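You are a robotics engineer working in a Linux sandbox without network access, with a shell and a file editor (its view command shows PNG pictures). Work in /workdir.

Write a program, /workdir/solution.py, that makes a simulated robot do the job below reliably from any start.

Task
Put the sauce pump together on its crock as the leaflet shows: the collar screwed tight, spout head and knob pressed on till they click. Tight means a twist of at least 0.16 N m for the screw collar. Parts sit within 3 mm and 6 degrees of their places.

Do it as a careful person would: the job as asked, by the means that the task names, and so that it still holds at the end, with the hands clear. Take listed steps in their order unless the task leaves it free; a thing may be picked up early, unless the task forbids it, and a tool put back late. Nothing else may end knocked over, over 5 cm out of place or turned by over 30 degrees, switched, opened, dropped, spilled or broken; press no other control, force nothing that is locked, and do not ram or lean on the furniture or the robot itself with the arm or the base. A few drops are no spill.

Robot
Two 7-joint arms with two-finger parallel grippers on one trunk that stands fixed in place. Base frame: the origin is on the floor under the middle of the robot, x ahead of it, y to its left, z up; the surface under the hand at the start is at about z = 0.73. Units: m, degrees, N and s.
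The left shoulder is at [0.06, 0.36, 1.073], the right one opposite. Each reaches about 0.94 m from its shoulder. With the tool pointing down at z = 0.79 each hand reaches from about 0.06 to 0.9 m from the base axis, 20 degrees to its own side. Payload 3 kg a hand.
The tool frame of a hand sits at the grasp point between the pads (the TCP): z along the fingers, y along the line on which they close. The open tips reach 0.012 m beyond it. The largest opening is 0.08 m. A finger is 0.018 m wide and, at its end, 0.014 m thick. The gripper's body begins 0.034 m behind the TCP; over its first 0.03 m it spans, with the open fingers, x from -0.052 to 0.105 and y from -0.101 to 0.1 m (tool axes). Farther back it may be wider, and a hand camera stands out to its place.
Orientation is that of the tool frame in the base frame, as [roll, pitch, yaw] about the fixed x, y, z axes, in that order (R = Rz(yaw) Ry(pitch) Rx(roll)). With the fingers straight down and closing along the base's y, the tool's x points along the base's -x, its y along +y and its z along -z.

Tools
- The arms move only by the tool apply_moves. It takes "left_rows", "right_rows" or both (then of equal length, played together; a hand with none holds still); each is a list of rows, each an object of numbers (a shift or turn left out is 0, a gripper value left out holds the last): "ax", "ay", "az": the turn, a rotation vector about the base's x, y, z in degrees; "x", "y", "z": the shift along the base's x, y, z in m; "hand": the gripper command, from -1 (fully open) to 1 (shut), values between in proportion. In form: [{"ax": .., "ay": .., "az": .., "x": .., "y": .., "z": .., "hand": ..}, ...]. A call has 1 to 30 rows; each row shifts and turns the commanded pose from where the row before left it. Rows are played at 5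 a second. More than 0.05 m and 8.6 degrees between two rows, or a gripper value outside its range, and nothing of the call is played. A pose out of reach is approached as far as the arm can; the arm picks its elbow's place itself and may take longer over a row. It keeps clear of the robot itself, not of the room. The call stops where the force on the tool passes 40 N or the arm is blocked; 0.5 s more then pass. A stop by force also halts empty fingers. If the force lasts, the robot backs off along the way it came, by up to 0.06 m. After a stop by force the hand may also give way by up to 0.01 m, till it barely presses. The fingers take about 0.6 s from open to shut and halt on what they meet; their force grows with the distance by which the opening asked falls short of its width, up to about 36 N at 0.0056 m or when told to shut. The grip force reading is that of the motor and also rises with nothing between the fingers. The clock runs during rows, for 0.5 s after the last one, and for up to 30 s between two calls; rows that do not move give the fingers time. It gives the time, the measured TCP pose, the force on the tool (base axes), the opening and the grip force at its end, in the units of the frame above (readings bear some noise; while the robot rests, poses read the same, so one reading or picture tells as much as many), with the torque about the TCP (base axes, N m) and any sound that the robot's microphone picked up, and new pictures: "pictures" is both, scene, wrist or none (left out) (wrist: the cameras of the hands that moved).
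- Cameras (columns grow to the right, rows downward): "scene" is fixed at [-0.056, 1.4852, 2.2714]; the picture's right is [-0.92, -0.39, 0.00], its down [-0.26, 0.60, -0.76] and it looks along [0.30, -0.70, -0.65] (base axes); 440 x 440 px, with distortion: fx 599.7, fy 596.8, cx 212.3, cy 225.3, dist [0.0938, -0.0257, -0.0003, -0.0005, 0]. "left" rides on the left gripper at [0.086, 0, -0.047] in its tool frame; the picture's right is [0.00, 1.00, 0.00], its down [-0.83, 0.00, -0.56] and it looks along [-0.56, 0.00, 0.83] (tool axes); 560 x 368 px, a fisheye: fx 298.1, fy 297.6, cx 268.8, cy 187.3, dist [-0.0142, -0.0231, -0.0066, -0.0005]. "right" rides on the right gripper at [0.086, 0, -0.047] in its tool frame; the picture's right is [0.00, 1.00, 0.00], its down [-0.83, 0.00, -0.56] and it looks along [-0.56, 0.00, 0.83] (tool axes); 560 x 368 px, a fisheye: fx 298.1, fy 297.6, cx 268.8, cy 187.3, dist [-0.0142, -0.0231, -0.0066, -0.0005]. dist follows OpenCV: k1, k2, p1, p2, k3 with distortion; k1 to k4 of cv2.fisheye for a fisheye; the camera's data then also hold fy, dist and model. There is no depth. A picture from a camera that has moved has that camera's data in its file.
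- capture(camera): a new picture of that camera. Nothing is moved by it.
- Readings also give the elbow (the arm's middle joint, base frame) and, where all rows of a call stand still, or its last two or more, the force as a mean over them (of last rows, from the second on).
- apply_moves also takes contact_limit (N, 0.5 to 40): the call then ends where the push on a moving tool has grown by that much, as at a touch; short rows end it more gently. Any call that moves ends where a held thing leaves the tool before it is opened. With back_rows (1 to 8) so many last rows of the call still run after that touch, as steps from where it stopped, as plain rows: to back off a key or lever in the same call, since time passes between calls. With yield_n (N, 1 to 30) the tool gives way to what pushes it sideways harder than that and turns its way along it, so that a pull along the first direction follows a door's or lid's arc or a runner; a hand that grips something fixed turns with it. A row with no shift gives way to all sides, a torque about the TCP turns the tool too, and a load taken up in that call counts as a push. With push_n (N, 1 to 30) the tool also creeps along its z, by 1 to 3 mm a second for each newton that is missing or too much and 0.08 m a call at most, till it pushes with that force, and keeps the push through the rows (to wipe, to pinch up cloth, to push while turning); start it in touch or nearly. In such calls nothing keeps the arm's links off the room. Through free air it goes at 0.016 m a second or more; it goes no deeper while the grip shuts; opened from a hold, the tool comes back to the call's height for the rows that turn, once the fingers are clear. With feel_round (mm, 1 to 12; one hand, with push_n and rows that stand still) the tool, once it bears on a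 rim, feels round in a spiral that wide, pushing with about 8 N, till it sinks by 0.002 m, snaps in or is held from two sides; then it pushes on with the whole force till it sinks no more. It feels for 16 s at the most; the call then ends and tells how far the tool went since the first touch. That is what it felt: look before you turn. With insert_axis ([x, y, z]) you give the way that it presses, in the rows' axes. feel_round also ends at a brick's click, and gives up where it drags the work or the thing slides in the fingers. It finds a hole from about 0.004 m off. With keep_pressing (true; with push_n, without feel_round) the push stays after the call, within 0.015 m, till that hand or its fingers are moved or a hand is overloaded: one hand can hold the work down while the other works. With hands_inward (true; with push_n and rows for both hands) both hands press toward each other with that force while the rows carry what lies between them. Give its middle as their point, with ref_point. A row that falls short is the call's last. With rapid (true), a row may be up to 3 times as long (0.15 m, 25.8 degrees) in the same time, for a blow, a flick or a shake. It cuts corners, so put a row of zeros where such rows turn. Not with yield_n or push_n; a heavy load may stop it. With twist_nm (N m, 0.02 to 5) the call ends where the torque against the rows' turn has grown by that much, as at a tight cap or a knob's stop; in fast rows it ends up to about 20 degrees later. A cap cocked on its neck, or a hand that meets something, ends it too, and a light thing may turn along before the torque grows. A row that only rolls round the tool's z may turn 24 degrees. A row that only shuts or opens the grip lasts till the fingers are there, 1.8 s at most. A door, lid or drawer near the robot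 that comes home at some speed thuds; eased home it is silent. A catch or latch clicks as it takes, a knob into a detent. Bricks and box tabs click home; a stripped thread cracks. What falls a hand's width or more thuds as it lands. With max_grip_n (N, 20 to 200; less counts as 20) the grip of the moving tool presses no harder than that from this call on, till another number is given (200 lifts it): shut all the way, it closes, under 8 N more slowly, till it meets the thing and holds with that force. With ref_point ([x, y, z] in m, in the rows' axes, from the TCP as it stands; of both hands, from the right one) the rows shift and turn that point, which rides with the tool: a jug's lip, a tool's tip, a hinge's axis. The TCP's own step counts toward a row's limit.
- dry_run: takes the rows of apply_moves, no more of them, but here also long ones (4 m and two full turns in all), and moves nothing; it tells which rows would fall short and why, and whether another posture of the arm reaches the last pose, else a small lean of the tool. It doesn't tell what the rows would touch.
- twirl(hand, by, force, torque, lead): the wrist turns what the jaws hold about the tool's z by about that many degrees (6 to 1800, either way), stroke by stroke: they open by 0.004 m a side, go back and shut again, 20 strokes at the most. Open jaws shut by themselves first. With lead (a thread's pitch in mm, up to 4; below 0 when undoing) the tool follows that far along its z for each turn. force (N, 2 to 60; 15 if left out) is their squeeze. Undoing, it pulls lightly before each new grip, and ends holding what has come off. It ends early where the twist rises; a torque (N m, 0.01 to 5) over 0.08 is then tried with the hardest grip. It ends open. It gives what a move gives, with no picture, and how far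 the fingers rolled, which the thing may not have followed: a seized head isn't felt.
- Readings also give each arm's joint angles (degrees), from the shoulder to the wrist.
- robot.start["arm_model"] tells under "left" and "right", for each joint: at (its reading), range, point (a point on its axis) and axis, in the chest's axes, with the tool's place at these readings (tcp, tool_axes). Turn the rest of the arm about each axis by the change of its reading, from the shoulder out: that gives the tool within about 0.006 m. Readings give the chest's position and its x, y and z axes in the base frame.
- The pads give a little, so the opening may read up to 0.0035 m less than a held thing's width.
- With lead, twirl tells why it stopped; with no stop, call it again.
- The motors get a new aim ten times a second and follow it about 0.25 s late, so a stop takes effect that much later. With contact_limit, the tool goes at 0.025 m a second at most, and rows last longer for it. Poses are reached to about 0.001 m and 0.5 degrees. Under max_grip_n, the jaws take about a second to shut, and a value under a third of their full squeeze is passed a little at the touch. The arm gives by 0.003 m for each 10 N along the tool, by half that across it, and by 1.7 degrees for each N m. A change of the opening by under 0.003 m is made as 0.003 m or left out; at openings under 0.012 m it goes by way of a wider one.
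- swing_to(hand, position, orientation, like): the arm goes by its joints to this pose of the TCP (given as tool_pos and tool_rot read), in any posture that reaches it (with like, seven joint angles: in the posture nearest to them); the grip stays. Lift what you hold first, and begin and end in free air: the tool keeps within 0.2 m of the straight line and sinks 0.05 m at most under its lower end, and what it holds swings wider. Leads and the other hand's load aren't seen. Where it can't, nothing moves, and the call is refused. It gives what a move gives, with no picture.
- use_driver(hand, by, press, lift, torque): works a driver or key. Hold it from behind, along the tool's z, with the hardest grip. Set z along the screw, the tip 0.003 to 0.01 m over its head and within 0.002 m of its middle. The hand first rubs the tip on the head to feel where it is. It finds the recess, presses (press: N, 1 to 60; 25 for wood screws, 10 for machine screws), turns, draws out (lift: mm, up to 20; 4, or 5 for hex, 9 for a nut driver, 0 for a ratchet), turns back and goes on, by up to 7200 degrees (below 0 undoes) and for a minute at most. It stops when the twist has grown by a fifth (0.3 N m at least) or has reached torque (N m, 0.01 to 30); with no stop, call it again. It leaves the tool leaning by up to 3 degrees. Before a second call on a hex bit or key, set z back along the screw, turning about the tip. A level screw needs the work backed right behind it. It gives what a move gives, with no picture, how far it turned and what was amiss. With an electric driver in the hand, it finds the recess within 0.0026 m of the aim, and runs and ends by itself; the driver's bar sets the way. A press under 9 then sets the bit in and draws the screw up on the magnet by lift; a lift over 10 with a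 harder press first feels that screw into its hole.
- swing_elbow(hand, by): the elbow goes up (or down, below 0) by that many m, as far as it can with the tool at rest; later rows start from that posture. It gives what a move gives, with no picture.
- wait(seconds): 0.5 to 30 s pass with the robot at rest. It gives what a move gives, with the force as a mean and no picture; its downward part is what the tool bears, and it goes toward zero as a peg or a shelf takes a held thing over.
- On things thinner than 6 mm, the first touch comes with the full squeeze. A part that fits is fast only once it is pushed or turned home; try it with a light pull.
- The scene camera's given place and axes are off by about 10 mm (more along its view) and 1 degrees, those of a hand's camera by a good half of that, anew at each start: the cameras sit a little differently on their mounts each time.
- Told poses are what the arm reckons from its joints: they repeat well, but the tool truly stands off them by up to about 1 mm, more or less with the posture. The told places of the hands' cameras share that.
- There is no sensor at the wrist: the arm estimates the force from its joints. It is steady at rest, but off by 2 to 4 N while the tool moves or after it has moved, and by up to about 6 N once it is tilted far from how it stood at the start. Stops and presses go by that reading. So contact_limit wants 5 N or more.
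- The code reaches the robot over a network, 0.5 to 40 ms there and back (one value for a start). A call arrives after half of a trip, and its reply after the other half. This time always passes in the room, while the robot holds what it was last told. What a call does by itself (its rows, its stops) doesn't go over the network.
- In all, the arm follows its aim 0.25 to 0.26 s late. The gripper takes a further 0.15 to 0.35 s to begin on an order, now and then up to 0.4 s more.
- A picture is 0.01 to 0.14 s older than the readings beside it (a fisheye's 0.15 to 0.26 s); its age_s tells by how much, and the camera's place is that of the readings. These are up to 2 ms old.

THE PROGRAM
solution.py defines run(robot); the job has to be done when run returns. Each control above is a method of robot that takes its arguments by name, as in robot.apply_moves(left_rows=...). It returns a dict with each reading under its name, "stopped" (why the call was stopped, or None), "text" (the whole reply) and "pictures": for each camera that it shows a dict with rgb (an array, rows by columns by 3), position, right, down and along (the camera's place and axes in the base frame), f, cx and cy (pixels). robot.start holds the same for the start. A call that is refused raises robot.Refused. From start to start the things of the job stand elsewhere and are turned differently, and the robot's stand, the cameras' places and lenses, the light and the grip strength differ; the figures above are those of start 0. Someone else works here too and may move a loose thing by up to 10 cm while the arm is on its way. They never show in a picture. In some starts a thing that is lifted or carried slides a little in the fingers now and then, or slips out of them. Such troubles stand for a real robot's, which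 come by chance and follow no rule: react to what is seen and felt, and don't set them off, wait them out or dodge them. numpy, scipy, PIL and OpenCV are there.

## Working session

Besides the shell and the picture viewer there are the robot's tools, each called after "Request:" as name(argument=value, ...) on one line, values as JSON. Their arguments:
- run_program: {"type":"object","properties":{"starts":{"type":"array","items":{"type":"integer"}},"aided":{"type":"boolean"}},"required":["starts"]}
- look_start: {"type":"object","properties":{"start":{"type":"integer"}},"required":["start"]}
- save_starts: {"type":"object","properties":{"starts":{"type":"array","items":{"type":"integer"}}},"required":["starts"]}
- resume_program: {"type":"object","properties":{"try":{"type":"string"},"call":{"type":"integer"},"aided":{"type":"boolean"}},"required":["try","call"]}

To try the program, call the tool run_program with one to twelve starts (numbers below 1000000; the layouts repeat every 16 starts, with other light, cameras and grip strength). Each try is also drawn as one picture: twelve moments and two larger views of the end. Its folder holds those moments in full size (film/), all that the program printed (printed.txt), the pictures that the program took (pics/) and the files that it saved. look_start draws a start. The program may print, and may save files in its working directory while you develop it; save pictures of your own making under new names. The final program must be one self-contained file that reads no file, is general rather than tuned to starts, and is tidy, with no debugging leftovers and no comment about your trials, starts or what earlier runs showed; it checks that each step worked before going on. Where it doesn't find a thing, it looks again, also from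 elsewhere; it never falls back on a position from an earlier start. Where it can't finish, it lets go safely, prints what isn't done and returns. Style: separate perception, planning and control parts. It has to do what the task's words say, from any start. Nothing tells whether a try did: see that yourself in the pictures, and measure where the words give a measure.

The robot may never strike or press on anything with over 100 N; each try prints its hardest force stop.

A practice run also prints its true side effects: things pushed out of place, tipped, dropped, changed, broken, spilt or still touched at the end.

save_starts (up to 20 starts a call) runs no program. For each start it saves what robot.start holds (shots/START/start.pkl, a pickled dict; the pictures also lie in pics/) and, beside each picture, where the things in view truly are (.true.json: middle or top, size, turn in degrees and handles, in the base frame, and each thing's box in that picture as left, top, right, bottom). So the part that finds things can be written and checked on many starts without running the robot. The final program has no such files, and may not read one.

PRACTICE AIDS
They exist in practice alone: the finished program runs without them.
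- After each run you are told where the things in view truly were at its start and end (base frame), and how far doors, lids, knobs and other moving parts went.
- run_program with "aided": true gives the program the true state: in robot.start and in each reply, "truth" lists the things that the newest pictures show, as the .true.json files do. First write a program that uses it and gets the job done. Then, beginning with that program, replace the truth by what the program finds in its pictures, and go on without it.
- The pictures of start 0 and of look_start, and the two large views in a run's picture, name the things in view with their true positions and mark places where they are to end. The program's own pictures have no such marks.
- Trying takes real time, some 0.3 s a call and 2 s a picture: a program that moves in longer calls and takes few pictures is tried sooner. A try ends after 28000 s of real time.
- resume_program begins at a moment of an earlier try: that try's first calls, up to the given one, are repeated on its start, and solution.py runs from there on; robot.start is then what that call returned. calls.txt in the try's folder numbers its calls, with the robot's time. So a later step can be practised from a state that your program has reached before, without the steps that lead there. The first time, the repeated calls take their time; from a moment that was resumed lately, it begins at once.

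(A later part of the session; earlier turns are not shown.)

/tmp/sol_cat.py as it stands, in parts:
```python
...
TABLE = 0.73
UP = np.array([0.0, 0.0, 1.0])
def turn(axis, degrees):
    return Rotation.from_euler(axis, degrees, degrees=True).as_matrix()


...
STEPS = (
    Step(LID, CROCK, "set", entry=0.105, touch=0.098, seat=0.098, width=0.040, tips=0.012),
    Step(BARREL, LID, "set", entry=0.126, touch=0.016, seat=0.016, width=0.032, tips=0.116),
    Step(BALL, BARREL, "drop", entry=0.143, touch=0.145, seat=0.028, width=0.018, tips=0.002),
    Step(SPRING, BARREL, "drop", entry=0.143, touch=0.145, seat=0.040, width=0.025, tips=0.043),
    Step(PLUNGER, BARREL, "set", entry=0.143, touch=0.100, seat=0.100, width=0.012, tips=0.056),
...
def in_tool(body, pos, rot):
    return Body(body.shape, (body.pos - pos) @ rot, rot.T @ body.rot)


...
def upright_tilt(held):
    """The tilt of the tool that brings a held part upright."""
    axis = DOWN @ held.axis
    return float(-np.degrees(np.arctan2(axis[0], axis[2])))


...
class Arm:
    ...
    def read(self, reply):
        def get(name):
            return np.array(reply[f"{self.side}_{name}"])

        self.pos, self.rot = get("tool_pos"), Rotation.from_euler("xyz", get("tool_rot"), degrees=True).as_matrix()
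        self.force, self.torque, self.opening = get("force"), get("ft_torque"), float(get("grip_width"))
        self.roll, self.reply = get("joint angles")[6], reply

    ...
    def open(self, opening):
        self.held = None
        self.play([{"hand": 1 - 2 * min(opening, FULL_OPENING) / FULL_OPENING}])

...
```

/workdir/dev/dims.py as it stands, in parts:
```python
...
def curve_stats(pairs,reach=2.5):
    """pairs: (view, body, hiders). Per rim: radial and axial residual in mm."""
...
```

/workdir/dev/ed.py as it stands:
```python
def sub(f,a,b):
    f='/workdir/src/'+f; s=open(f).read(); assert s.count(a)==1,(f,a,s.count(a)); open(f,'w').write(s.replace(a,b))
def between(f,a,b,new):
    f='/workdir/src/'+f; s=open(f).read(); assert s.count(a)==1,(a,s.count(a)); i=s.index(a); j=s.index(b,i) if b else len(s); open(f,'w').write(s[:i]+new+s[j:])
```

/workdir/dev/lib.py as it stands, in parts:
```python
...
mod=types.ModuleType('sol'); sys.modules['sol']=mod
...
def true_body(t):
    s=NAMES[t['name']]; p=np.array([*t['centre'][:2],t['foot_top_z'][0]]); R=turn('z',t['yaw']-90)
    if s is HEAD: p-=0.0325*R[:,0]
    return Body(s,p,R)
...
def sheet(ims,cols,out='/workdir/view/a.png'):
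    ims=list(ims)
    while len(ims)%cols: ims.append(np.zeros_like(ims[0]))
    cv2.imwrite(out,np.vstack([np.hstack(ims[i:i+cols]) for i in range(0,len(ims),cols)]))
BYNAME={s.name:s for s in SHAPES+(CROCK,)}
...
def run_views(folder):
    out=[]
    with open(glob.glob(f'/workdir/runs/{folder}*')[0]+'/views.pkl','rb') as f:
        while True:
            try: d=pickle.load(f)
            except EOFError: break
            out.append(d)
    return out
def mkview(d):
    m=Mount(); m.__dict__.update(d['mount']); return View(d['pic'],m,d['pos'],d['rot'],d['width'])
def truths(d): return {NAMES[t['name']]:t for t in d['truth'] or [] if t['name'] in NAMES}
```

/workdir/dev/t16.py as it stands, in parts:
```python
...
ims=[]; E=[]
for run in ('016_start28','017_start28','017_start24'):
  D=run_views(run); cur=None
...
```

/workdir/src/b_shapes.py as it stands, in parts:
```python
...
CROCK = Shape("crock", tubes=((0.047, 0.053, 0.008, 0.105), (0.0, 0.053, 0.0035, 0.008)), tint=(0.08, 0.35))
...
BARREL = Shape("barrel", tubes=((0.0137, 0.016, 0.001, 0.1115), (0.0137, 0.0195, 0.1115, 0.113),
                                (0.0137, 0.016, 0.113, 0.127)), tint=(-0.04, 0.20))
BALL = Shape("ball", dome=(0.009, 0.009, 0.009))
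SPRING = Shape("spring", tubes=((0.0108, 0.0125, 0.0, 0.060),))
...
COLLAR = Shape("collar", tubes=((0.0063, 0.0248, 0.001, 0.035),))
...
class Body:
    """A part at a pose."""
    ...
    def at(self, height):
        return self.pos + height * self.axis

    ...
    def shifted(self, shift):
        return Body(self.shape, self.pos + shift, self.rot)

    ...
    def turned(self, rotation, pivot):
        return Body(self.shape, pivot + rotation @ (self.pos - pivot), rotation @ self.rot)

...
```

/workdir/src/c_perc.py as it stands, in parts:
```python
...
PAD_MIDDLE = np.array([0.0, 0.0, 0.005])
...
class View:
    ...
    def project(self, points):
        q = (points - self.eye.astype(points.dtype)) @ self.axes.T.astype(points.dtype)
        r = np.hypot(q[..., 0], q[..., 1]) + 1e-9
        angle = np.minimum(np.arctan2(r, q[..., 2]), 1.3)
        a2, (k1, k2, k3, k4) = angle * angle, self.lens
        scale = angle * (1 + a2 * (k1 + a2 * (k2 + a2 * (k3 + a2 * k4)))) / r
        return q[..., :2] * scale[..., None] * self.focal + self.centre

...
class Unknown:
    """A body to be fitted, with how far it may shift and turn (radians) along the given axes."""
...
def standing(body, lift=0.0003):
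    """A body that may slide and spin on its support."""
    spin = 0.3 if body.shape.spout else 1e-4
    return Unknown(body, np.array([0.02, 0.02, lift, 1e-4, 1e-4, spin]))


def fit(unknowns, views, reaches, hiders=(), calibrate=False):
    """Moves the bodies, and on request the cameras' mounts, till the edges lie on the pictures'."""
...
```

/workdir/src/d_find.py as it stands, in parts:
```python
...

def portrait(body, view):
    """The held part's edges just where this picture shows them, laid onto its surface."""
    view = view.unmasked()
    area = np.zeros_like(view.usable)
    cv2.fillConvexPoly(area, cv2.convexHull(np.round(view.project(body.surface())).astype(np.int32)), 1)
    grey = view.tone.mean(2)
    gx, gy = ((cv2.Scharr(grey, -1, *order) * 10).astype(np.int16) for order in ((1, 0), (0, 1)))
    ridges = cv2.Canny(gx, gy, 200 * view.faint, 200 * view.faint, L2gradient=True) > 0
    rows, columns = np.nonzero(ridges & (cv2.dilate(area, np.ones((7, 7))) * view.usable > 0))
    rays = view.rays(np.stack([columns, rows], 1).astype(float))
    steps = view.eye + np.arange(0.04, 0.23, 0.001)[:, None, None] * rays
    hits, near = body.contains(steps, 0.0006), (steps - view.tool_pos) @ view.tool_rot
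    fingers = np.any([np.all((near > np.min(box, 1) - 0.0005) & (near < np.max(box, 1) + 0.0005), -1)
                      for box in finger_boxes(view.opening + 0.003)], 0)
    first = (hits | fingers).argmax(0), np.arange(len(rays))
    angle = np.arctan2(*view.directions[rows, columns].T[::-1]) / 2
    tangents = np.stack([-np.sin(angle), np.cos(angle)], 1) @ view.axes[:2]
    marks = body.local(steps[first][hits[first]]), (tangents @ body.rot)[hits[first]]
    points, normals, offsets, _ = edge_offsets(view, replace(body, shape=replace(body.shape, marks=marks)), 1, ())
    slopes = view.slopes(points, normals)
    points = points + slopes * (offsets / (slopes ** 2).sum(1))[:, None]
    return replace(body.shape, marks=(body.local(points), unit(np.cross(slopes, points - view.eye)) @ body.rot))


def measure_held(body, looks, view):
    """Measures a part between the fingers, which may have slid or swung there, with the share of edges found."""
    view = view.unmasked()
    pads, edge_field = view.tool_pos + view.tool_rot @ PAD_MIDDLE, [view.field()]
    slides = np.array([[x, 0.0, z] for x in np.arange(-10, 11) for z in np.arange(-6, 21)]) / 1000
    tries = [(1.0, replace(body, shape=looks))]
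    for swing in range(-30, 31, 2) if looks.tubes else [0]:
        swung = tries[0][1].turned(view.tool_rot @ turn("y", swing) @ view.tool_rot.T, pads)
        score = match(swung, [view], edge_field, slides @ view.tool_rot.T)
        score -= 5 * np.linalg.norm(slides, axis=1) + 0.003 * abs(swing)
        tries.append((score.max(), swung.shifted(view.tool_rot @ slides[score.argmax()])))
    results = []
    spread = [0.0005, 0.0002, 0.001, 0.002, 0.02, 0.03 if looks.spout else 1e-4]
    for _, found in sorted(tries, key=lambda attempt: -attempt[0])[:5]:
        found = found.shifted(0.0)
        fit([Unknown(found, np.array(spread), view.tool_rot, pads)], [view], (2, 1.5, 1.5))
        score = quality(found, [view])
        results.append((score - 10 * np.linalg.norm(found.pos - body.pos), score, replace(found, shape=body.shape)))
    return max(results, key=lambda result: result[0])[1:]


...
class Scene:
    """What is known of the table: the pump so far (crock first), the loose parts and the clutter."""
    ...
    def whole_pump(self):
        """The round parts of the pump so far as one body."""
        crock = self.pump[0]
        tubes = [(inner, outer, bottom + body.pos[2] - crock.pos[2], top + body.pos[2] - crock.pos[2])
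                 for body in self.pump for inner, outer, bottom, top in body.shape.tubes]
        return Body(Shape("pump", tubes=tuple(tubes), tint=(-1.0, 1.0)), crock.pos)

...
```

View /workdir/view/a.png

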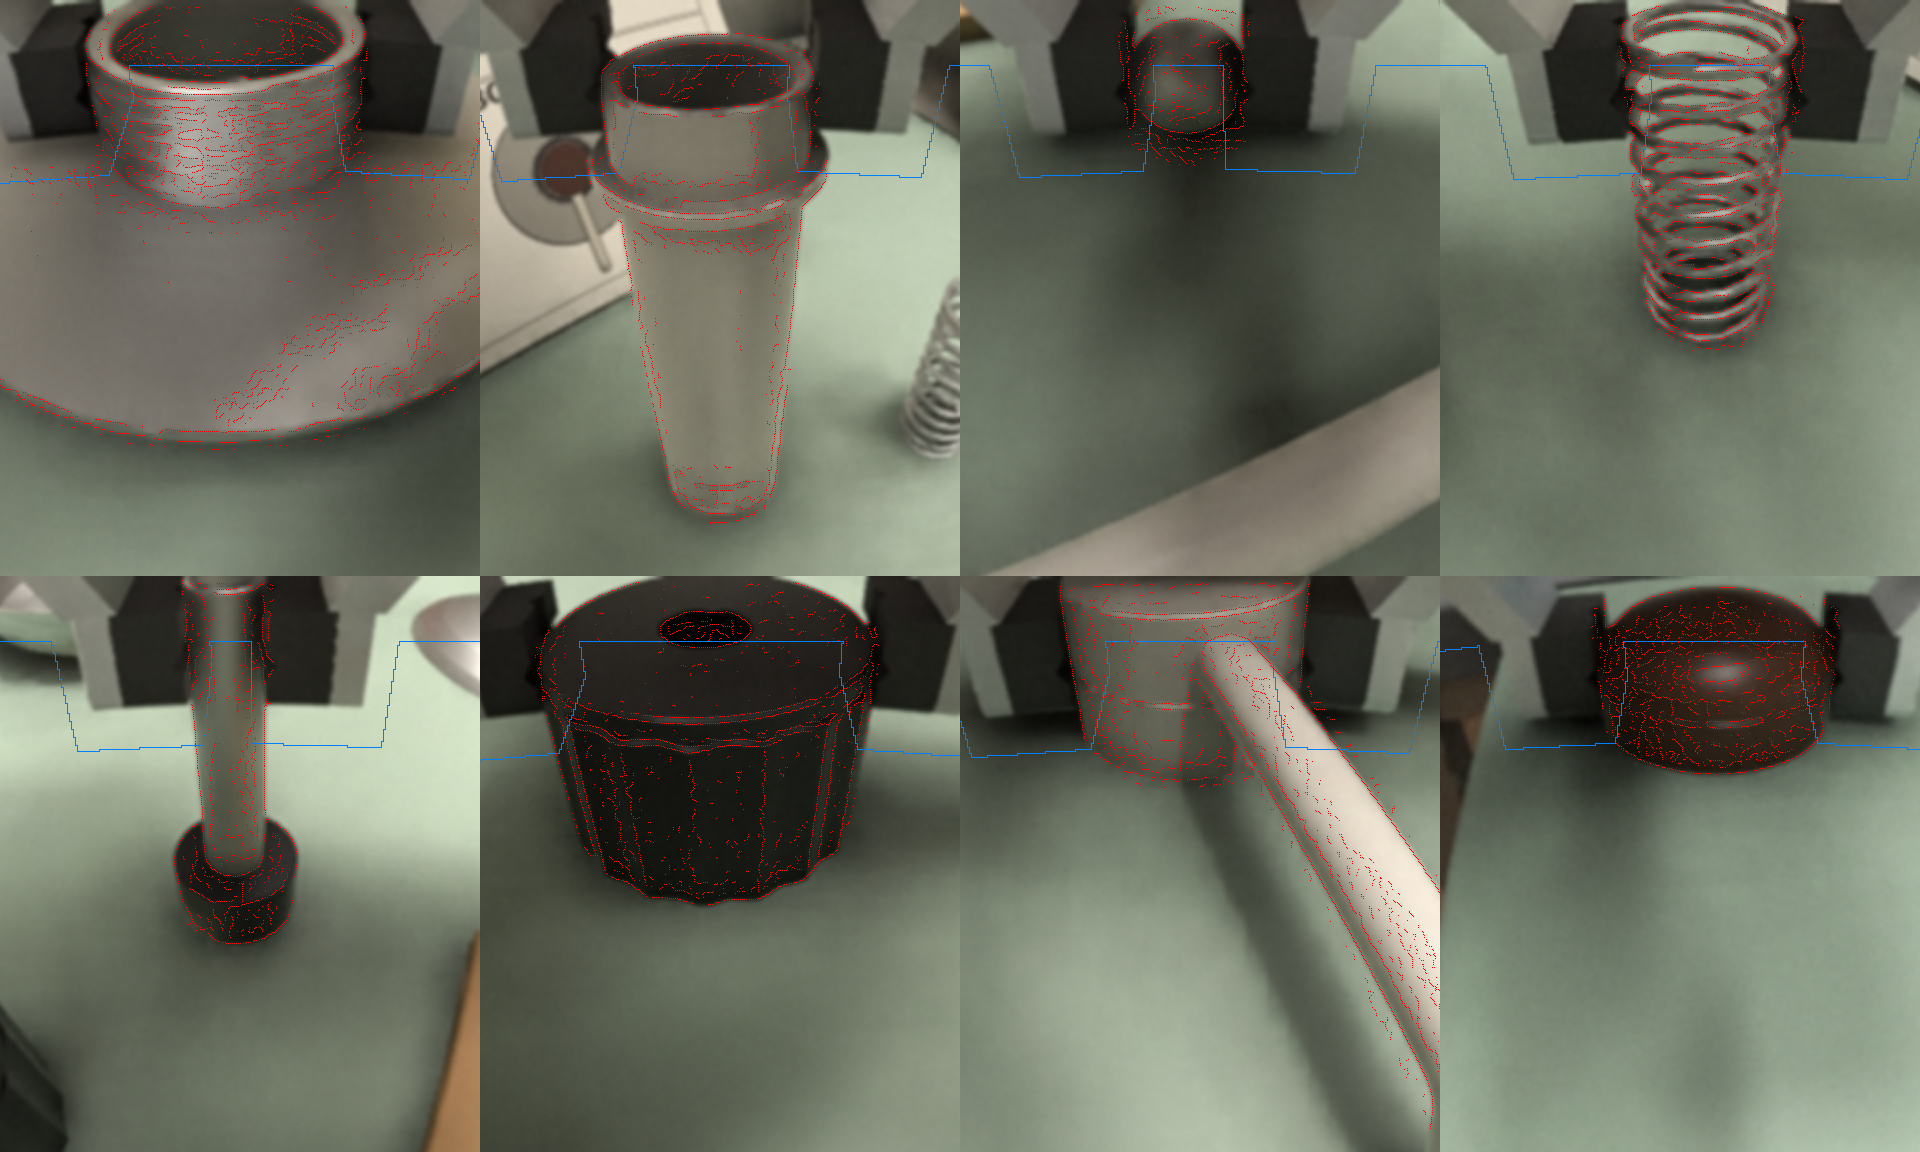

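```bash
cd /workdir/dev; cat > t19.py <<'EOF'
from lib import *
import inspect
rng=np.random.default_rng(0)
K=float(sys.argv[1])
s=open('/workdir/src/d_find.py').read(); a=s.index('def portrait'); b=s.index('def measure_held')
exec(s[a:b].replace('200 * view.faint, 200 * view.faint',f'{K} * view.faint, {K*1.5} * view.faint'),mod.__dict__); portrait=mod.portrait
for run in ('016_start28','017_start28','017_start24'):
  D=run_views(run); cur=None
  for d in D:
    if not d['held']: cur=None; continue
    v=mkview(d); sh=BYNAME[d['held'][0]]
    if cur!=sh:
        cur=sh; H=Body(sh,*d['held'][1:]); b=Body(sh,d['pos']+d['rot']@H.pos,d['rot']@H.rot); L=portrait(b,v); n=0
        continue
    n+=1
    if n>2: continue
    b=Body(sh,d['pos']+d['rot']@H.pos,d['rot']@H.rot); t=time.time()
    s,m=measure_held(b,L,v); h=in_tool(m,d['pos'],d['rot']); t=time.time()-t; errs=[]
    for k in range(2):
        p=b.turned(d['rot']@turn('y',rng.uniform(-10,10))@d['rot'].T,d['pos']+d['rot']@PAD_MIDDLE).shifted(d['rot']@[rng.uniform(-.004,.004),0,rng.uniform(-.009,.002)])
        s2,m2=measure_held(p,L,v); errs.append(round(float(np.linalg.norm(m2.at(.009)-m.at(.009))*1e3),1))
    print(sh.name[:5],len(L.marks[0]),f"{s:.2f}",((h.pos-H.pos)*1e3).round(1),round(upright_tilt(h)-upright_tilt(H),1),errs,f'{t:.1f}s',end=' | ' if n==1 else '\n')
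EOF
python t19.py 400
```

```text
lid 2486 0.75 [-0.3 -0.3 -0.3] 0.3 [0.0, 0.0] 2.9s | lid 2486 0.74 [-0.3 -0.2 -0.3] 0.2 [0.0, 0.0] 2.6s
barre 1259 0.70 [ 0.4 -0.2  0. ] -0.0 [0.0, 0.0] 1.4s | barre 1259 0.71 [0.6 0.  0.1] -0.0 [0.0, 0.0] 1.5s
ball 536 0.68 [-0.1  0.1  0. ] 0.5 [0.7, 0.7] 0.0s | ball 536 0.69 [-0.5 -0.1 -0. ] 0.7 [1.4, 1.2] 0.0s
sprin 3330 0.64 [0.1 0.  0.2] 0.1 [0.1, 0.1] 3.6s | sprin 3330 0.66 [-0.  -0.2 -0.3] 0.0 [0.2, 0.0] 3.7s
lid 2249 0.72 [ 0.1 -0.3  0. ] 0.1 [0.0, 0.0] 2.4s | lid 2249 0.74 [ 0.1 -0.2  0.1] 0.1 [0.0, 0.0] 2.5s
barre 1315 0.67 [-0.3 -0.3  0.2] 0.2 [1.9, 1.6] 1.5s | barre 1315 0.70 [ 0.2 -0.4  0.3] 0.1 [2.2, 2.1] 1.5s
ball 536 0.63 [-0.2  0.4 -0.1] 0.4 [1.9, 0.4] 0.0s | ball 536 0.67 [-0.2  0.2  0. ] 0.3 [1.0, 0.1] 0.0s
sprin 3276 0.69 [-0.2 -0.3  0.3] 0.0 [0.1, 0.1] 3.7s | sprin 3276 0.69 [-0.2 -0.3  0.2] 0.0 [0.0, 0.1] 3.7s
plung 862 0.81 [-0.2 -0.  -0.2] 0.0 [0.3, 0.4] 1.0s | plung 862 0.79 [-0.  -0.2 -0.4] 0.1 [0.3, 0.4] 1.0s
colla 1593 0.84 [0.  0.1 0. ] 0.0 [0.0, 0.0] 1.8s | colla 1593 0.84 [0.3 0.  0.1] -0.1 [0.0, 0.0] 1.8s
spout 2189 0.74 [0.2 0.1 0. ] -0.2 [0.1, 0.0] 2.3s | spout 2189 0.77 [ 0.4 -0.1  0.1] -0.1 [0.0, 0.0] 2.6s
lid 2447 0.53 [ 0.1 -0.1  0.5] 0.3 [0.0, 0.1] 2.5s | lid 2447 0.57 [0.4 0.2 0.2] 0.2 [0.1, 0.1] 2.6s
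barre 1077 0.71 [ 0.   0.  -0.3] 0.1 [0.1, 0.1] 1.2s | barre 1077 0.71 [-0.  -0.1  0.1] 0.1 [0.0, 0.1] 1.2s
ball 491 0.63 [-0.3 -0.1 -0. ] 0.1 [1.3, 1.2] 0.0s | ball 491 0.67 [-0.3 -0.1 -0.1] -0.0 [0.7, 1.1] 0.0s
sprin 2505 0.71 [ 0.1 -0.1 -0.1] -0.3 [0.1, 0.1] 2.5s | sprin 2505 0.70 [0.2 0.  0.3] -0.4 [0.1, 0.1] 2.6s
plung 674 0.84 [ 0.   0.1 -0.1] -0.6 [0.2, 0.0] 0.7s | plung 674 0.76 [-0.1 -0.  -0. ] -0.6 [0.1, 0.2] 0.8s
colla 1325 0.84 [0.  0.1 0.1] 0.1 [0.0, 0.0] 1.5s | colla 1325 0.84 [-0.   0.  -0.2] 0.1 [0.0, 0.0] 1.5s
spout 598 0.67 [ 0.3 -0.3 -0.1] 0.2 [0.3, 0.2] 0.6s | spout 598 0.65 [ 0.3 -0.2 -0.4] 0.7 [0.2, 0.4] 0.7s
knob 680 0.61 [ 0.1 -0.2  1.9] -0.1 [0.2, 0.1] 0.8s | knob 680 0.60 [ 0.8 -0.   1.6] -0.6 [0.6, 0.3] 0.7s
```

```bash
cd /workdir/dev; python - <<'EOF'
from ed import *
sub('d_find.py','200 * view.faint, 200 * view.faint','400 * view.faint, 600 * view.faint')
sub('d_find.py','''    rays = view.rays(np.stack([columns''','''    rows, columns = (index[::1 + len(index) // 900] for index in (rows, columns))
    rays = view.rays(np.stack([columns''')
EOF
cat > t20.py <<'EOF'
from lib import *
from dims import curve_stats
G=float(sys.argv[1])
SEAT={CROCK:0,**{s.shape:s.seat for s in STEPS}}
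def regamma(v):
    if G!=0.5: v.tone=((v.rgb+4)/124)**G*(124**.5*.5/G)
    return v
sets=[]
for run in ('017_start28','017_start24'):
    D=run_views(run); groups={}
    for d in D[12:]:
        T=truths(d)
        if CROCK not in T or d['held']: continue
        c=true_body(T[CROCK])
        if np.hypot(*(c.pos-d['pos'])[:2])>0.012 or d['pos'][2]>.99: continue
        parts=tuple(s for s in SEAT if s in T and s not in (BALL,SPRING) and np.hypot(*(true_body(T[s]).pos-c.pos)[:2])<0.005)
        groups.setdefault((parts,d['arm'],T[COLLAR]['foot_top_z'][0] if COLLAR in parts else 0),[]).append(d)
    for (parts,arm,cz),ds in groups.items():
        if len(ds)<4: continue
        ds=ds[-5:]; V=[regamma(mkview(d)) for d in ds]; T=truths(ds[-1]); B=[true_body(T[s]) for s in parts]
        if COLLAR in parts and BARREL not in parts: B.append(Body(BARREL,B[1].pos.copy()))
        for b in B:
            if b.shape is not COLLAR: b.pos[2]=TABLE+SEAT[b.shape]
        S=Scene(); S.pump=B; w=S.whole_pump(); w0=w.pos.copy(); fit([standing(w,0.001)],V,(4,3,2))
        B=[b.shifted(w.pos-w0) for b in B]
        fit([Unknown(b,np.array([.001,.001,1e-6,1e-4,1e-4,.1 if b.shape.spout else 1e-4])) for b in B],V,(2,1.5,1.5))
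        per=[]
        for v in V:
            b=B[len(parts)-1].shifted(0); fit([Unknown(b,np.array([.001,.001,1e-6,1e-4,1e-4,1e-4]))],[v],(1.5,1.5),[o for o in B if o.shape is not b.shape]); per.append(((b.pos-B[len(parts)-1].pos)@v.tool_rot*1e3)[:2].round(1).tolist())
        print(run[-2:],arm,parts[-1].name,len(ds),'dz',round((w.pos-w0)[2]*1e3,2),per)
        sets+=[(v,b,B) for v in V for b in B]
curve_stats(sets,2.5)
EOF
python t20.py 0.5; python t20.py 1.0
```

```text
28 left lid 5 dz 0.27 [[0.2, -0.2], [-0.3, 0.3], [-0.3, -0.1], [-0.2, 0.1], [-0.1, 0.4]]
28 left barrel 5 dz 0.05 [[0.1, 0.2], [0.2, 0.4], [-0.2, 0.6], [-0.5, 0.1], [-0.2, 0.1]]
28 left plunger 5 dz 0.16 [[0.1, 0.1], [0.2, 0.3], [0.3, 0.3], [-0.2, 0.3], [-0.5, 0.5]]
28 left collar 5 dz 0.16 [[0.2, 0.2], [0.4, 0.1], [0.0, -0.1], [-0.2, 0.3], [0.1, 0.3]]
24 left lid 5 dz 0.31 [[-0.0, 0.0], [-0.2, -0.0], [0.1, 0.1], [0.1, -0.1], [0.1, 0.0]]
24 right barrel 5 dz 0.23 [[0.1, 0.0], [-0.2, -0.1], [0.2, 0.2], [0.0, 0.2], [0.1, 0.0]]
24 right plunger 5 dz 0.12 [[-0.1, 0.0], [-0.3, 0.1], [0.2, 0.1], [0.2, 0.1], [-0.1, 0.2]]
24 right collar 5 dz 0.23 [[-0.1, -0.1], [0.3, -0.1], [-0.0, 0.0], [0.1, 0.1], [-0.2, 0.1]]
24 right spout head 5 dz 0.5 [[-0.3, 0.2], [0.0, 0.2], [0.1, -0.1], [0.1, 0.2], [-0.0, 0.1]]
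barrel      4 rim r= 19.5 z=111.5 n= 760 found=0.97 d=[0.05 0.49] res=0.78
barrel      5 rim r= 19.5 z=113.0 n= 828 found=0.96 d=[ 0.03 -0.17] res=0.67
barrel      6 rim r= 19.5 z=112.3 n=  11 found=0.92 d=[0.12 0.  ] res=1.17
barrel      7 rim r= 19.5 z=112.3 n=  12 found=1.00 d=[0.1 0. ] res=0.31
barrel      8 rim r= 16.0 z=127.0 n= 892 found=0.88 d=[0.   0.12] res=0.60
barrel      9 rim r= 13.7 z=127.0 n= 860 found=0.99 d=[-0.13 -0.12] res=0.41
barrel     10 wall r= 16.0 z=119.8 n=  97 found=0.93 d=[0.1] res=0.52
barrel     11 wall r= 16.0 z=120.0 n=  97 found=0.93 d=[-0.14] res=0.65
collar      0 rim r= 24.8 z=  1.0 n= 636 found=0.97 d=[0.02 0.55] res=0.53
collar      1 rim r= 24.8 z= 35.0 n=1189 found=0.97 d=[-0.45 -0.25] res=0.63
collar      3 rim r=  6.3 z= 35.0 n= 183 found=0.88 d=[0.19 0.17] res=0.85
collar      4 wall r= 24.8 z= 18.0 n= 168 found=1.00 d=[0.22] res=0.42
collar      5 wall r= 24.8 z= 18.0 n= 168 found=1.00 d=[-0.02] res=0.29
crock       0 rim r= 53.0 z=105.0 n= 584 found=1.00 d=[-0.16  0.41] res=0.59
crock       2 wall r= 53.0 z= 50.1 n= 720 found=0.97 d=[-0.02] res=0.32
crock       3 wall r= 53.0 z= 49.4 n= 702 found=0.96 d=[-0.19] res=0.43
crock       4 rim r= 53.0 z=  3.5 n=1773 found=0.99 d=[0.03 1.53] res=0.23
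crock       5 rim r= 53.0 z=  5.8 n=  45 found=1.00 d=[0.01 0.  ] res=0.23
crock       6 rim r= 53.0 z=  5.8 n=  44 found=0.98 d=[-0.09  0.  ] res=0.29
lid         0 rim r= 54.0 z=  8.0 n=3504 found=0.99 d=[-0.21  1.1 ] res=0.43
lid         1 rim r= 54.0 z=  9.0 n=4724 found=0.98 d=[-0.24  0.19] res=0.39
lid         2 rim r= 17.0 z=  8.0 n= 314 found=0.95 d=[-0.35 -0.81] res=0.46
lid         5 rim r= 20.0 z= 27.5 n=1763 found=0.95 d=[-0.12  0.04] res=0.75
lid         6 rim r= 17.0 z= 27.5 n= 786 found=0.98 d=[0.11 0.23] res=0.66
lid         7 wall r= 20.0 z= 18.3 n= 213 found=0.94 d=[0.24] res=0.69
lid         8 wall r= 20.0 z= 18.4 n= 206 found=0.91 d=[-0.04] res=0.50
plunger     1 rim r= 12.5 z= 15.0 n=  31 found=0.41 d=[ 1.1  -0.51] res=0.39
plunger     4 rim r=  6.0 z= 76.0 n= 337 found=0.93 d=[-0.21 -0.01] res=0.64
plunger     5 wall r=  6.0 z= 53.8 n= 308 found=0.91 d=[0.26] res=0.49
plunger     6 wall r=  6.0 z= 54.1 n= 302 found=0.89 d=[-0.1] res=0.42
plunger     7 rim r=  4.5 z= 88.0 n= 286 found=0.88 d=[-0.37 -0.23] res=0.67
plunger     8 wall r=  4.5 z= 81.9 n=  97 found=0.92 d=[0.12] res=0.60
plunger     9 wall r=  4.5 z= 81.8 n=  91 found=0.87 d=[-0.29] res=0.60
spout head  0 rim r= 17.0 z= -0.0 n= 175 found=0.86 d=[0.02 0.11] res=0.43
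spout head  1 rim r= 17.0 z= 26.0 n= 361 found=0.91 d=[-0.04  0.02] res=0.48
spout head  2 wall r= 17.0 z= 13.3 n=  63 found=0.91 d=[0.1] res=0.44
spout head  3 wall r= 17.0 z= 12.9 n=  66 found=0.96 d=[-0.19] res=0.69
spout head  4 rim r=  4.5 z= 34.0 n=  89 found=0.86 d=[0.24 0.06] res=0.85
spout head  5 wall r=  4.5 z= 30.4 n=  17 found=0.77 d=[0.45] res=0.83
spout head  6 wall r=  4.5 z= 30.0 n=  19 found=0.86 d=[-0.] res=0.33
spout head  7 spout r= 46.2 z= 19.1 n= 110 found=0.72 d=[-0.43  0.38] res=0.71
spout head  8 spout r= 46.6 z= 18.5 n= 128 found=0.83 d=[-0.14  0.09] res=0.92
28 left lid 5 dz 0.25 [[0.3, -0.2], [-0.3, 0.3], [-0.2, -0.1], [-0.2, 0.1], [-0.0, 0.4]]
28 left barrel 5 dz 0.06 [[-0.0, 0.2], [0.2, 0.4], [-0.2, 0.6], [-0.4, 0.1], [-0.2, 0.1]]
28 left plunger 5 dz 0.14 [[-0.0, 0.0], [0.1, 0.4], [0.2, 0.1], [-0.2, 0.3], [-0.5, 0.6]]
28 left collar 5 dz 0.19 [[0.2, 0.2], [0.6, 0.2], [0.0, -0.1], [-0.1, 0.2], [0.1, 0.3]]
24 left lid 5 dz 0.28 [[0.0, -0.0], [-0.1, 0.0], [0.2, 0.1], [0.1, -0.1], [0.1, -0.0]]
24 right barrel 5 dz 0.24 [[0.1, 0.1], [-0.2, -0.1], [0.2, 0.2], [0.0, 0.2], [0.1, 0.1]]
24 right plunger 5 dz 0.11 [[-0.2, 0.0], [-0.2, 0.1], [0.2, 0.2], [0.4, 0.1], [0.1, 0.2]]
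24 right collar 5 dz 0.16 [[0.2, 0.0], [0.4, -0.0], [0.0, 0.1], [0.4, 0.1], [0.1, 0.0]]
24 right spout head 5 dz 0.48 [[-0.3, 0.2], [0.0, 0.3], [0.0, -0.1], [-0.0, 0.2], [-0.0, 0.1]]
barrel      4 rim r= 19.5 z=111.5 n= 762 found=0.98 d=[0.06 0.6 ] res=0.82
barrel      5 rim r= 19.5 z=113.0 n= 830 found=0.96 d=[ 0.02 -0.1 ] res=0.67
barrel      6 rim r= 19.5 z=112.3 n=  12 found=1.00 d=[0.24 0.  ] res=1.09
barrel      7 rim r= 19.5 z=112.3 n=  12 found=1.00 d=[0.11 0.  ] res=0.30
barrel      8 rim r= 16.0 z=127.0 n= 914 found=0.90 d=[-0.    0.18] res=0.57
barrel      9 rim r= 13.7 z=127.0 n= 859 found=0.99 d=[-0.01 -0.12] res=0.38
barrel     10 wall r= 16.0 z=119.9 n=  98 found=0.94 d=[0.1] res=0.54
barrel     11 wall r= 16.0 z=120.0 n=  98 found=0.94 d=[-0.17] res=0.65
collar      0 rim r= 24.8 z=  1.0 n= 636 found=0.97 d=[0.16 0.66] res=0.53
collar      1 rim r= 24.8 z= 35.0 n=1173 found=0.96 d=[-0.39 -0.02] res=0.60
collar      3 rim r=  6.3 z= 35.0 n= 181 found=0.84 d=[0.06 0.18] res=0.92
collar      4 wall r= 24.8 z= 18.0 n= 168 found=1.00 d=[0.41] res=0.43
collar      5 wall r= 24.8 z= 18.1 n= 167 found=0.99 d=[0.09] res=0.28
crock       0 rim r= 53.0 z=105.0 n= 593 found=1.00 d=[-0.18  0.5 ] res=0.60
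crock       2 wall r= 53.0 z= 49.9 n= 718 found=0.97 d=[-0.04] res=0.31
crock       3 wall r= 53.0 z= 49.6 n= 706 found=0.96 d=[-0.2] res=0.44
crock       4 rim r= 53.0 z=  3.5 n=1772 found=0.99 d=[-0.    1.54] res=0.23
crock       5 rim r= 53.0 z=  5.8 n=  45 found=1.00 d=[-0.02  0.  ] res=0.22
crock       6 rim r= 53.0 z=  5.8 n=  44 found=0.98 d=[-0.11  0.  ] res=0.31
lid         0 rim r= 54.0 z=  8.0 n=3504 found=0.99 d=[-0.23  1.11] res=0.45
lid         1 rim r= 54.0 z=  9.0 n=4736 found=0.98 d=[-0.26  0.21] res=0.39
lid         2 rim r= 17.0 z=  8.0 n= 314 found=0.95 d=[-0.27 -0.78] res=0.49
lid         5 rim r= 20.0 z= 27.5 n=1765 found=0.95 d=[-0.12  0.04] res=0.77
lid         6 rim r= 17.0 z= 27.5 n= 782 found=0.98 d=[0.19 0.23] res=0.70
lid         7 wall r= 20.0 z= 18.3 n= 212 found=0.94 d=[0.28] res=0.67
lid         8 wall r= 20.0 z= 18.4 n= 205 found=0.91 d=[0.] res=0.50
plunger     1 rim r= 12.5 z= 15.0 n=  31 found=0.41 d=[ 1.55 -1.14] res=0.36
plunger     4 rim r=  6.0 z= 76.0 n= 335 found=0.92 d=[-0.24 -0.02] res=0.65
plunger     5 wall r=  6.0 z= 53.8 n= 302 found=0.90 d=[0.2] res=0.40
plunger     6 wall r=  6.0 z= 54.1 n= 300 found=0.89 d=[-0.12] res=0.34
plunger     7 rim r=  4.5 z= 88.0 n= 289 found=0.89 d=[-0.34 -0.19] res=0.66
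plunger     8 wall r=  4.5 z= 81.9 n=  97 found=0.92 d=[0.12] res=0.56
plunger     9 wall r=  4.5 z= 81.9 n=  92 found=0.88 d=[-0.26] res=0.67
spout head  0 rim r= 17.0 z= -0.0 n= 179 found=0.88 d=[0.03 0.27] res=0.42
spout head  1 rim r= 17.0 z= 26.0 n= 374 found=0.94 d=[-0.02  0.01] res=0.49
spout head  2 wall r= 17.0 z= 12.9 n=  66 found=0.96 d=[0.14] res=0.43
spout head  3 wall r= 17.0 z= 12.5 n=  66 found=0.96 d=[-0.21] res=0.65
spout head  4 rim r=  4.5 z= 34.0 n=  90 found=0.87 d=[0.22 0.13] res=0.84
spout head  5 wall r=  4.5 z= 30.4 n=  17 found=0.77 d=[0.44] res=0.87
spout head  6 wall r=  4.5 z= 30.1 n=  20 found=0.91 d=[-0.] res=0.38
spout head  7 spout r= 46.7 z= 19.1 n= 114 found=0.75 d=[-0.39  0.19] res=0.75
spout head  8 spout r= 46.8 z= 18.6 n= 125 found=0.81 d=[-0.22  0.19] res=0.82
```

```bash
cd /workdir/dev; cat > t21.py <<'EOF'
from lib import *
ims=[]
for run in ('017_start28','017_start24'):
    for d in run_views(run)[12:]:
        T=truths(d)
        if CROCK not in T or d['held']: continue
        v=mkview(d); c=true_body(T[CROCK])
        if np.hypot(*(c.pos-v.eye)[:2])<0.012 and d['pos'][2]<.99:
            u=v.project(c.pos+.143*UP).astype(int); print(run,d['call'],d['pos'],u)
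            im=np.clip(cv2.copyMakeBorder(v.rgb,60,60,60,60,0)[u[1]:u[1]+120,u[0]:u[0]+120],0,255)
            ims.append(cv2.resize((255*(im/255)**.6).astype('u1')[...,::-1],None,fx=3,fy=3,interpolation=cv2.INTER_CUBIC))
sheet(ims,4)
EOF
python t21.py
```

```text
017_start28 120 [0.6467 0.054  0.9096] [287  -1]Traceback (most recent call last):
  File "/workdir/dev/t21.py", line 11, in <module>
    ims.append(cv2.resize((255*(im/255)**.6).astype('u1')[...,::-1],None,fx=3,fy=3,interpolation=cv2.INTER_CUBIC))
               ~~~~~~~~~~^^^^^^^^^^^^^^^^^^^^^^^^^^^^^^^^^^^^^^^^^^^^^^^^^^^^^^^^^^^^^^^^^^^^^^^^^^^^^^^^^^^^^^^^
cv2.error: OpenCV(4.12.0) /io/opencv/modules/imgproc/src/resize.cpp:4208: error: (-215:Assertion failed) !ssize.empty() in function 'resize'
```

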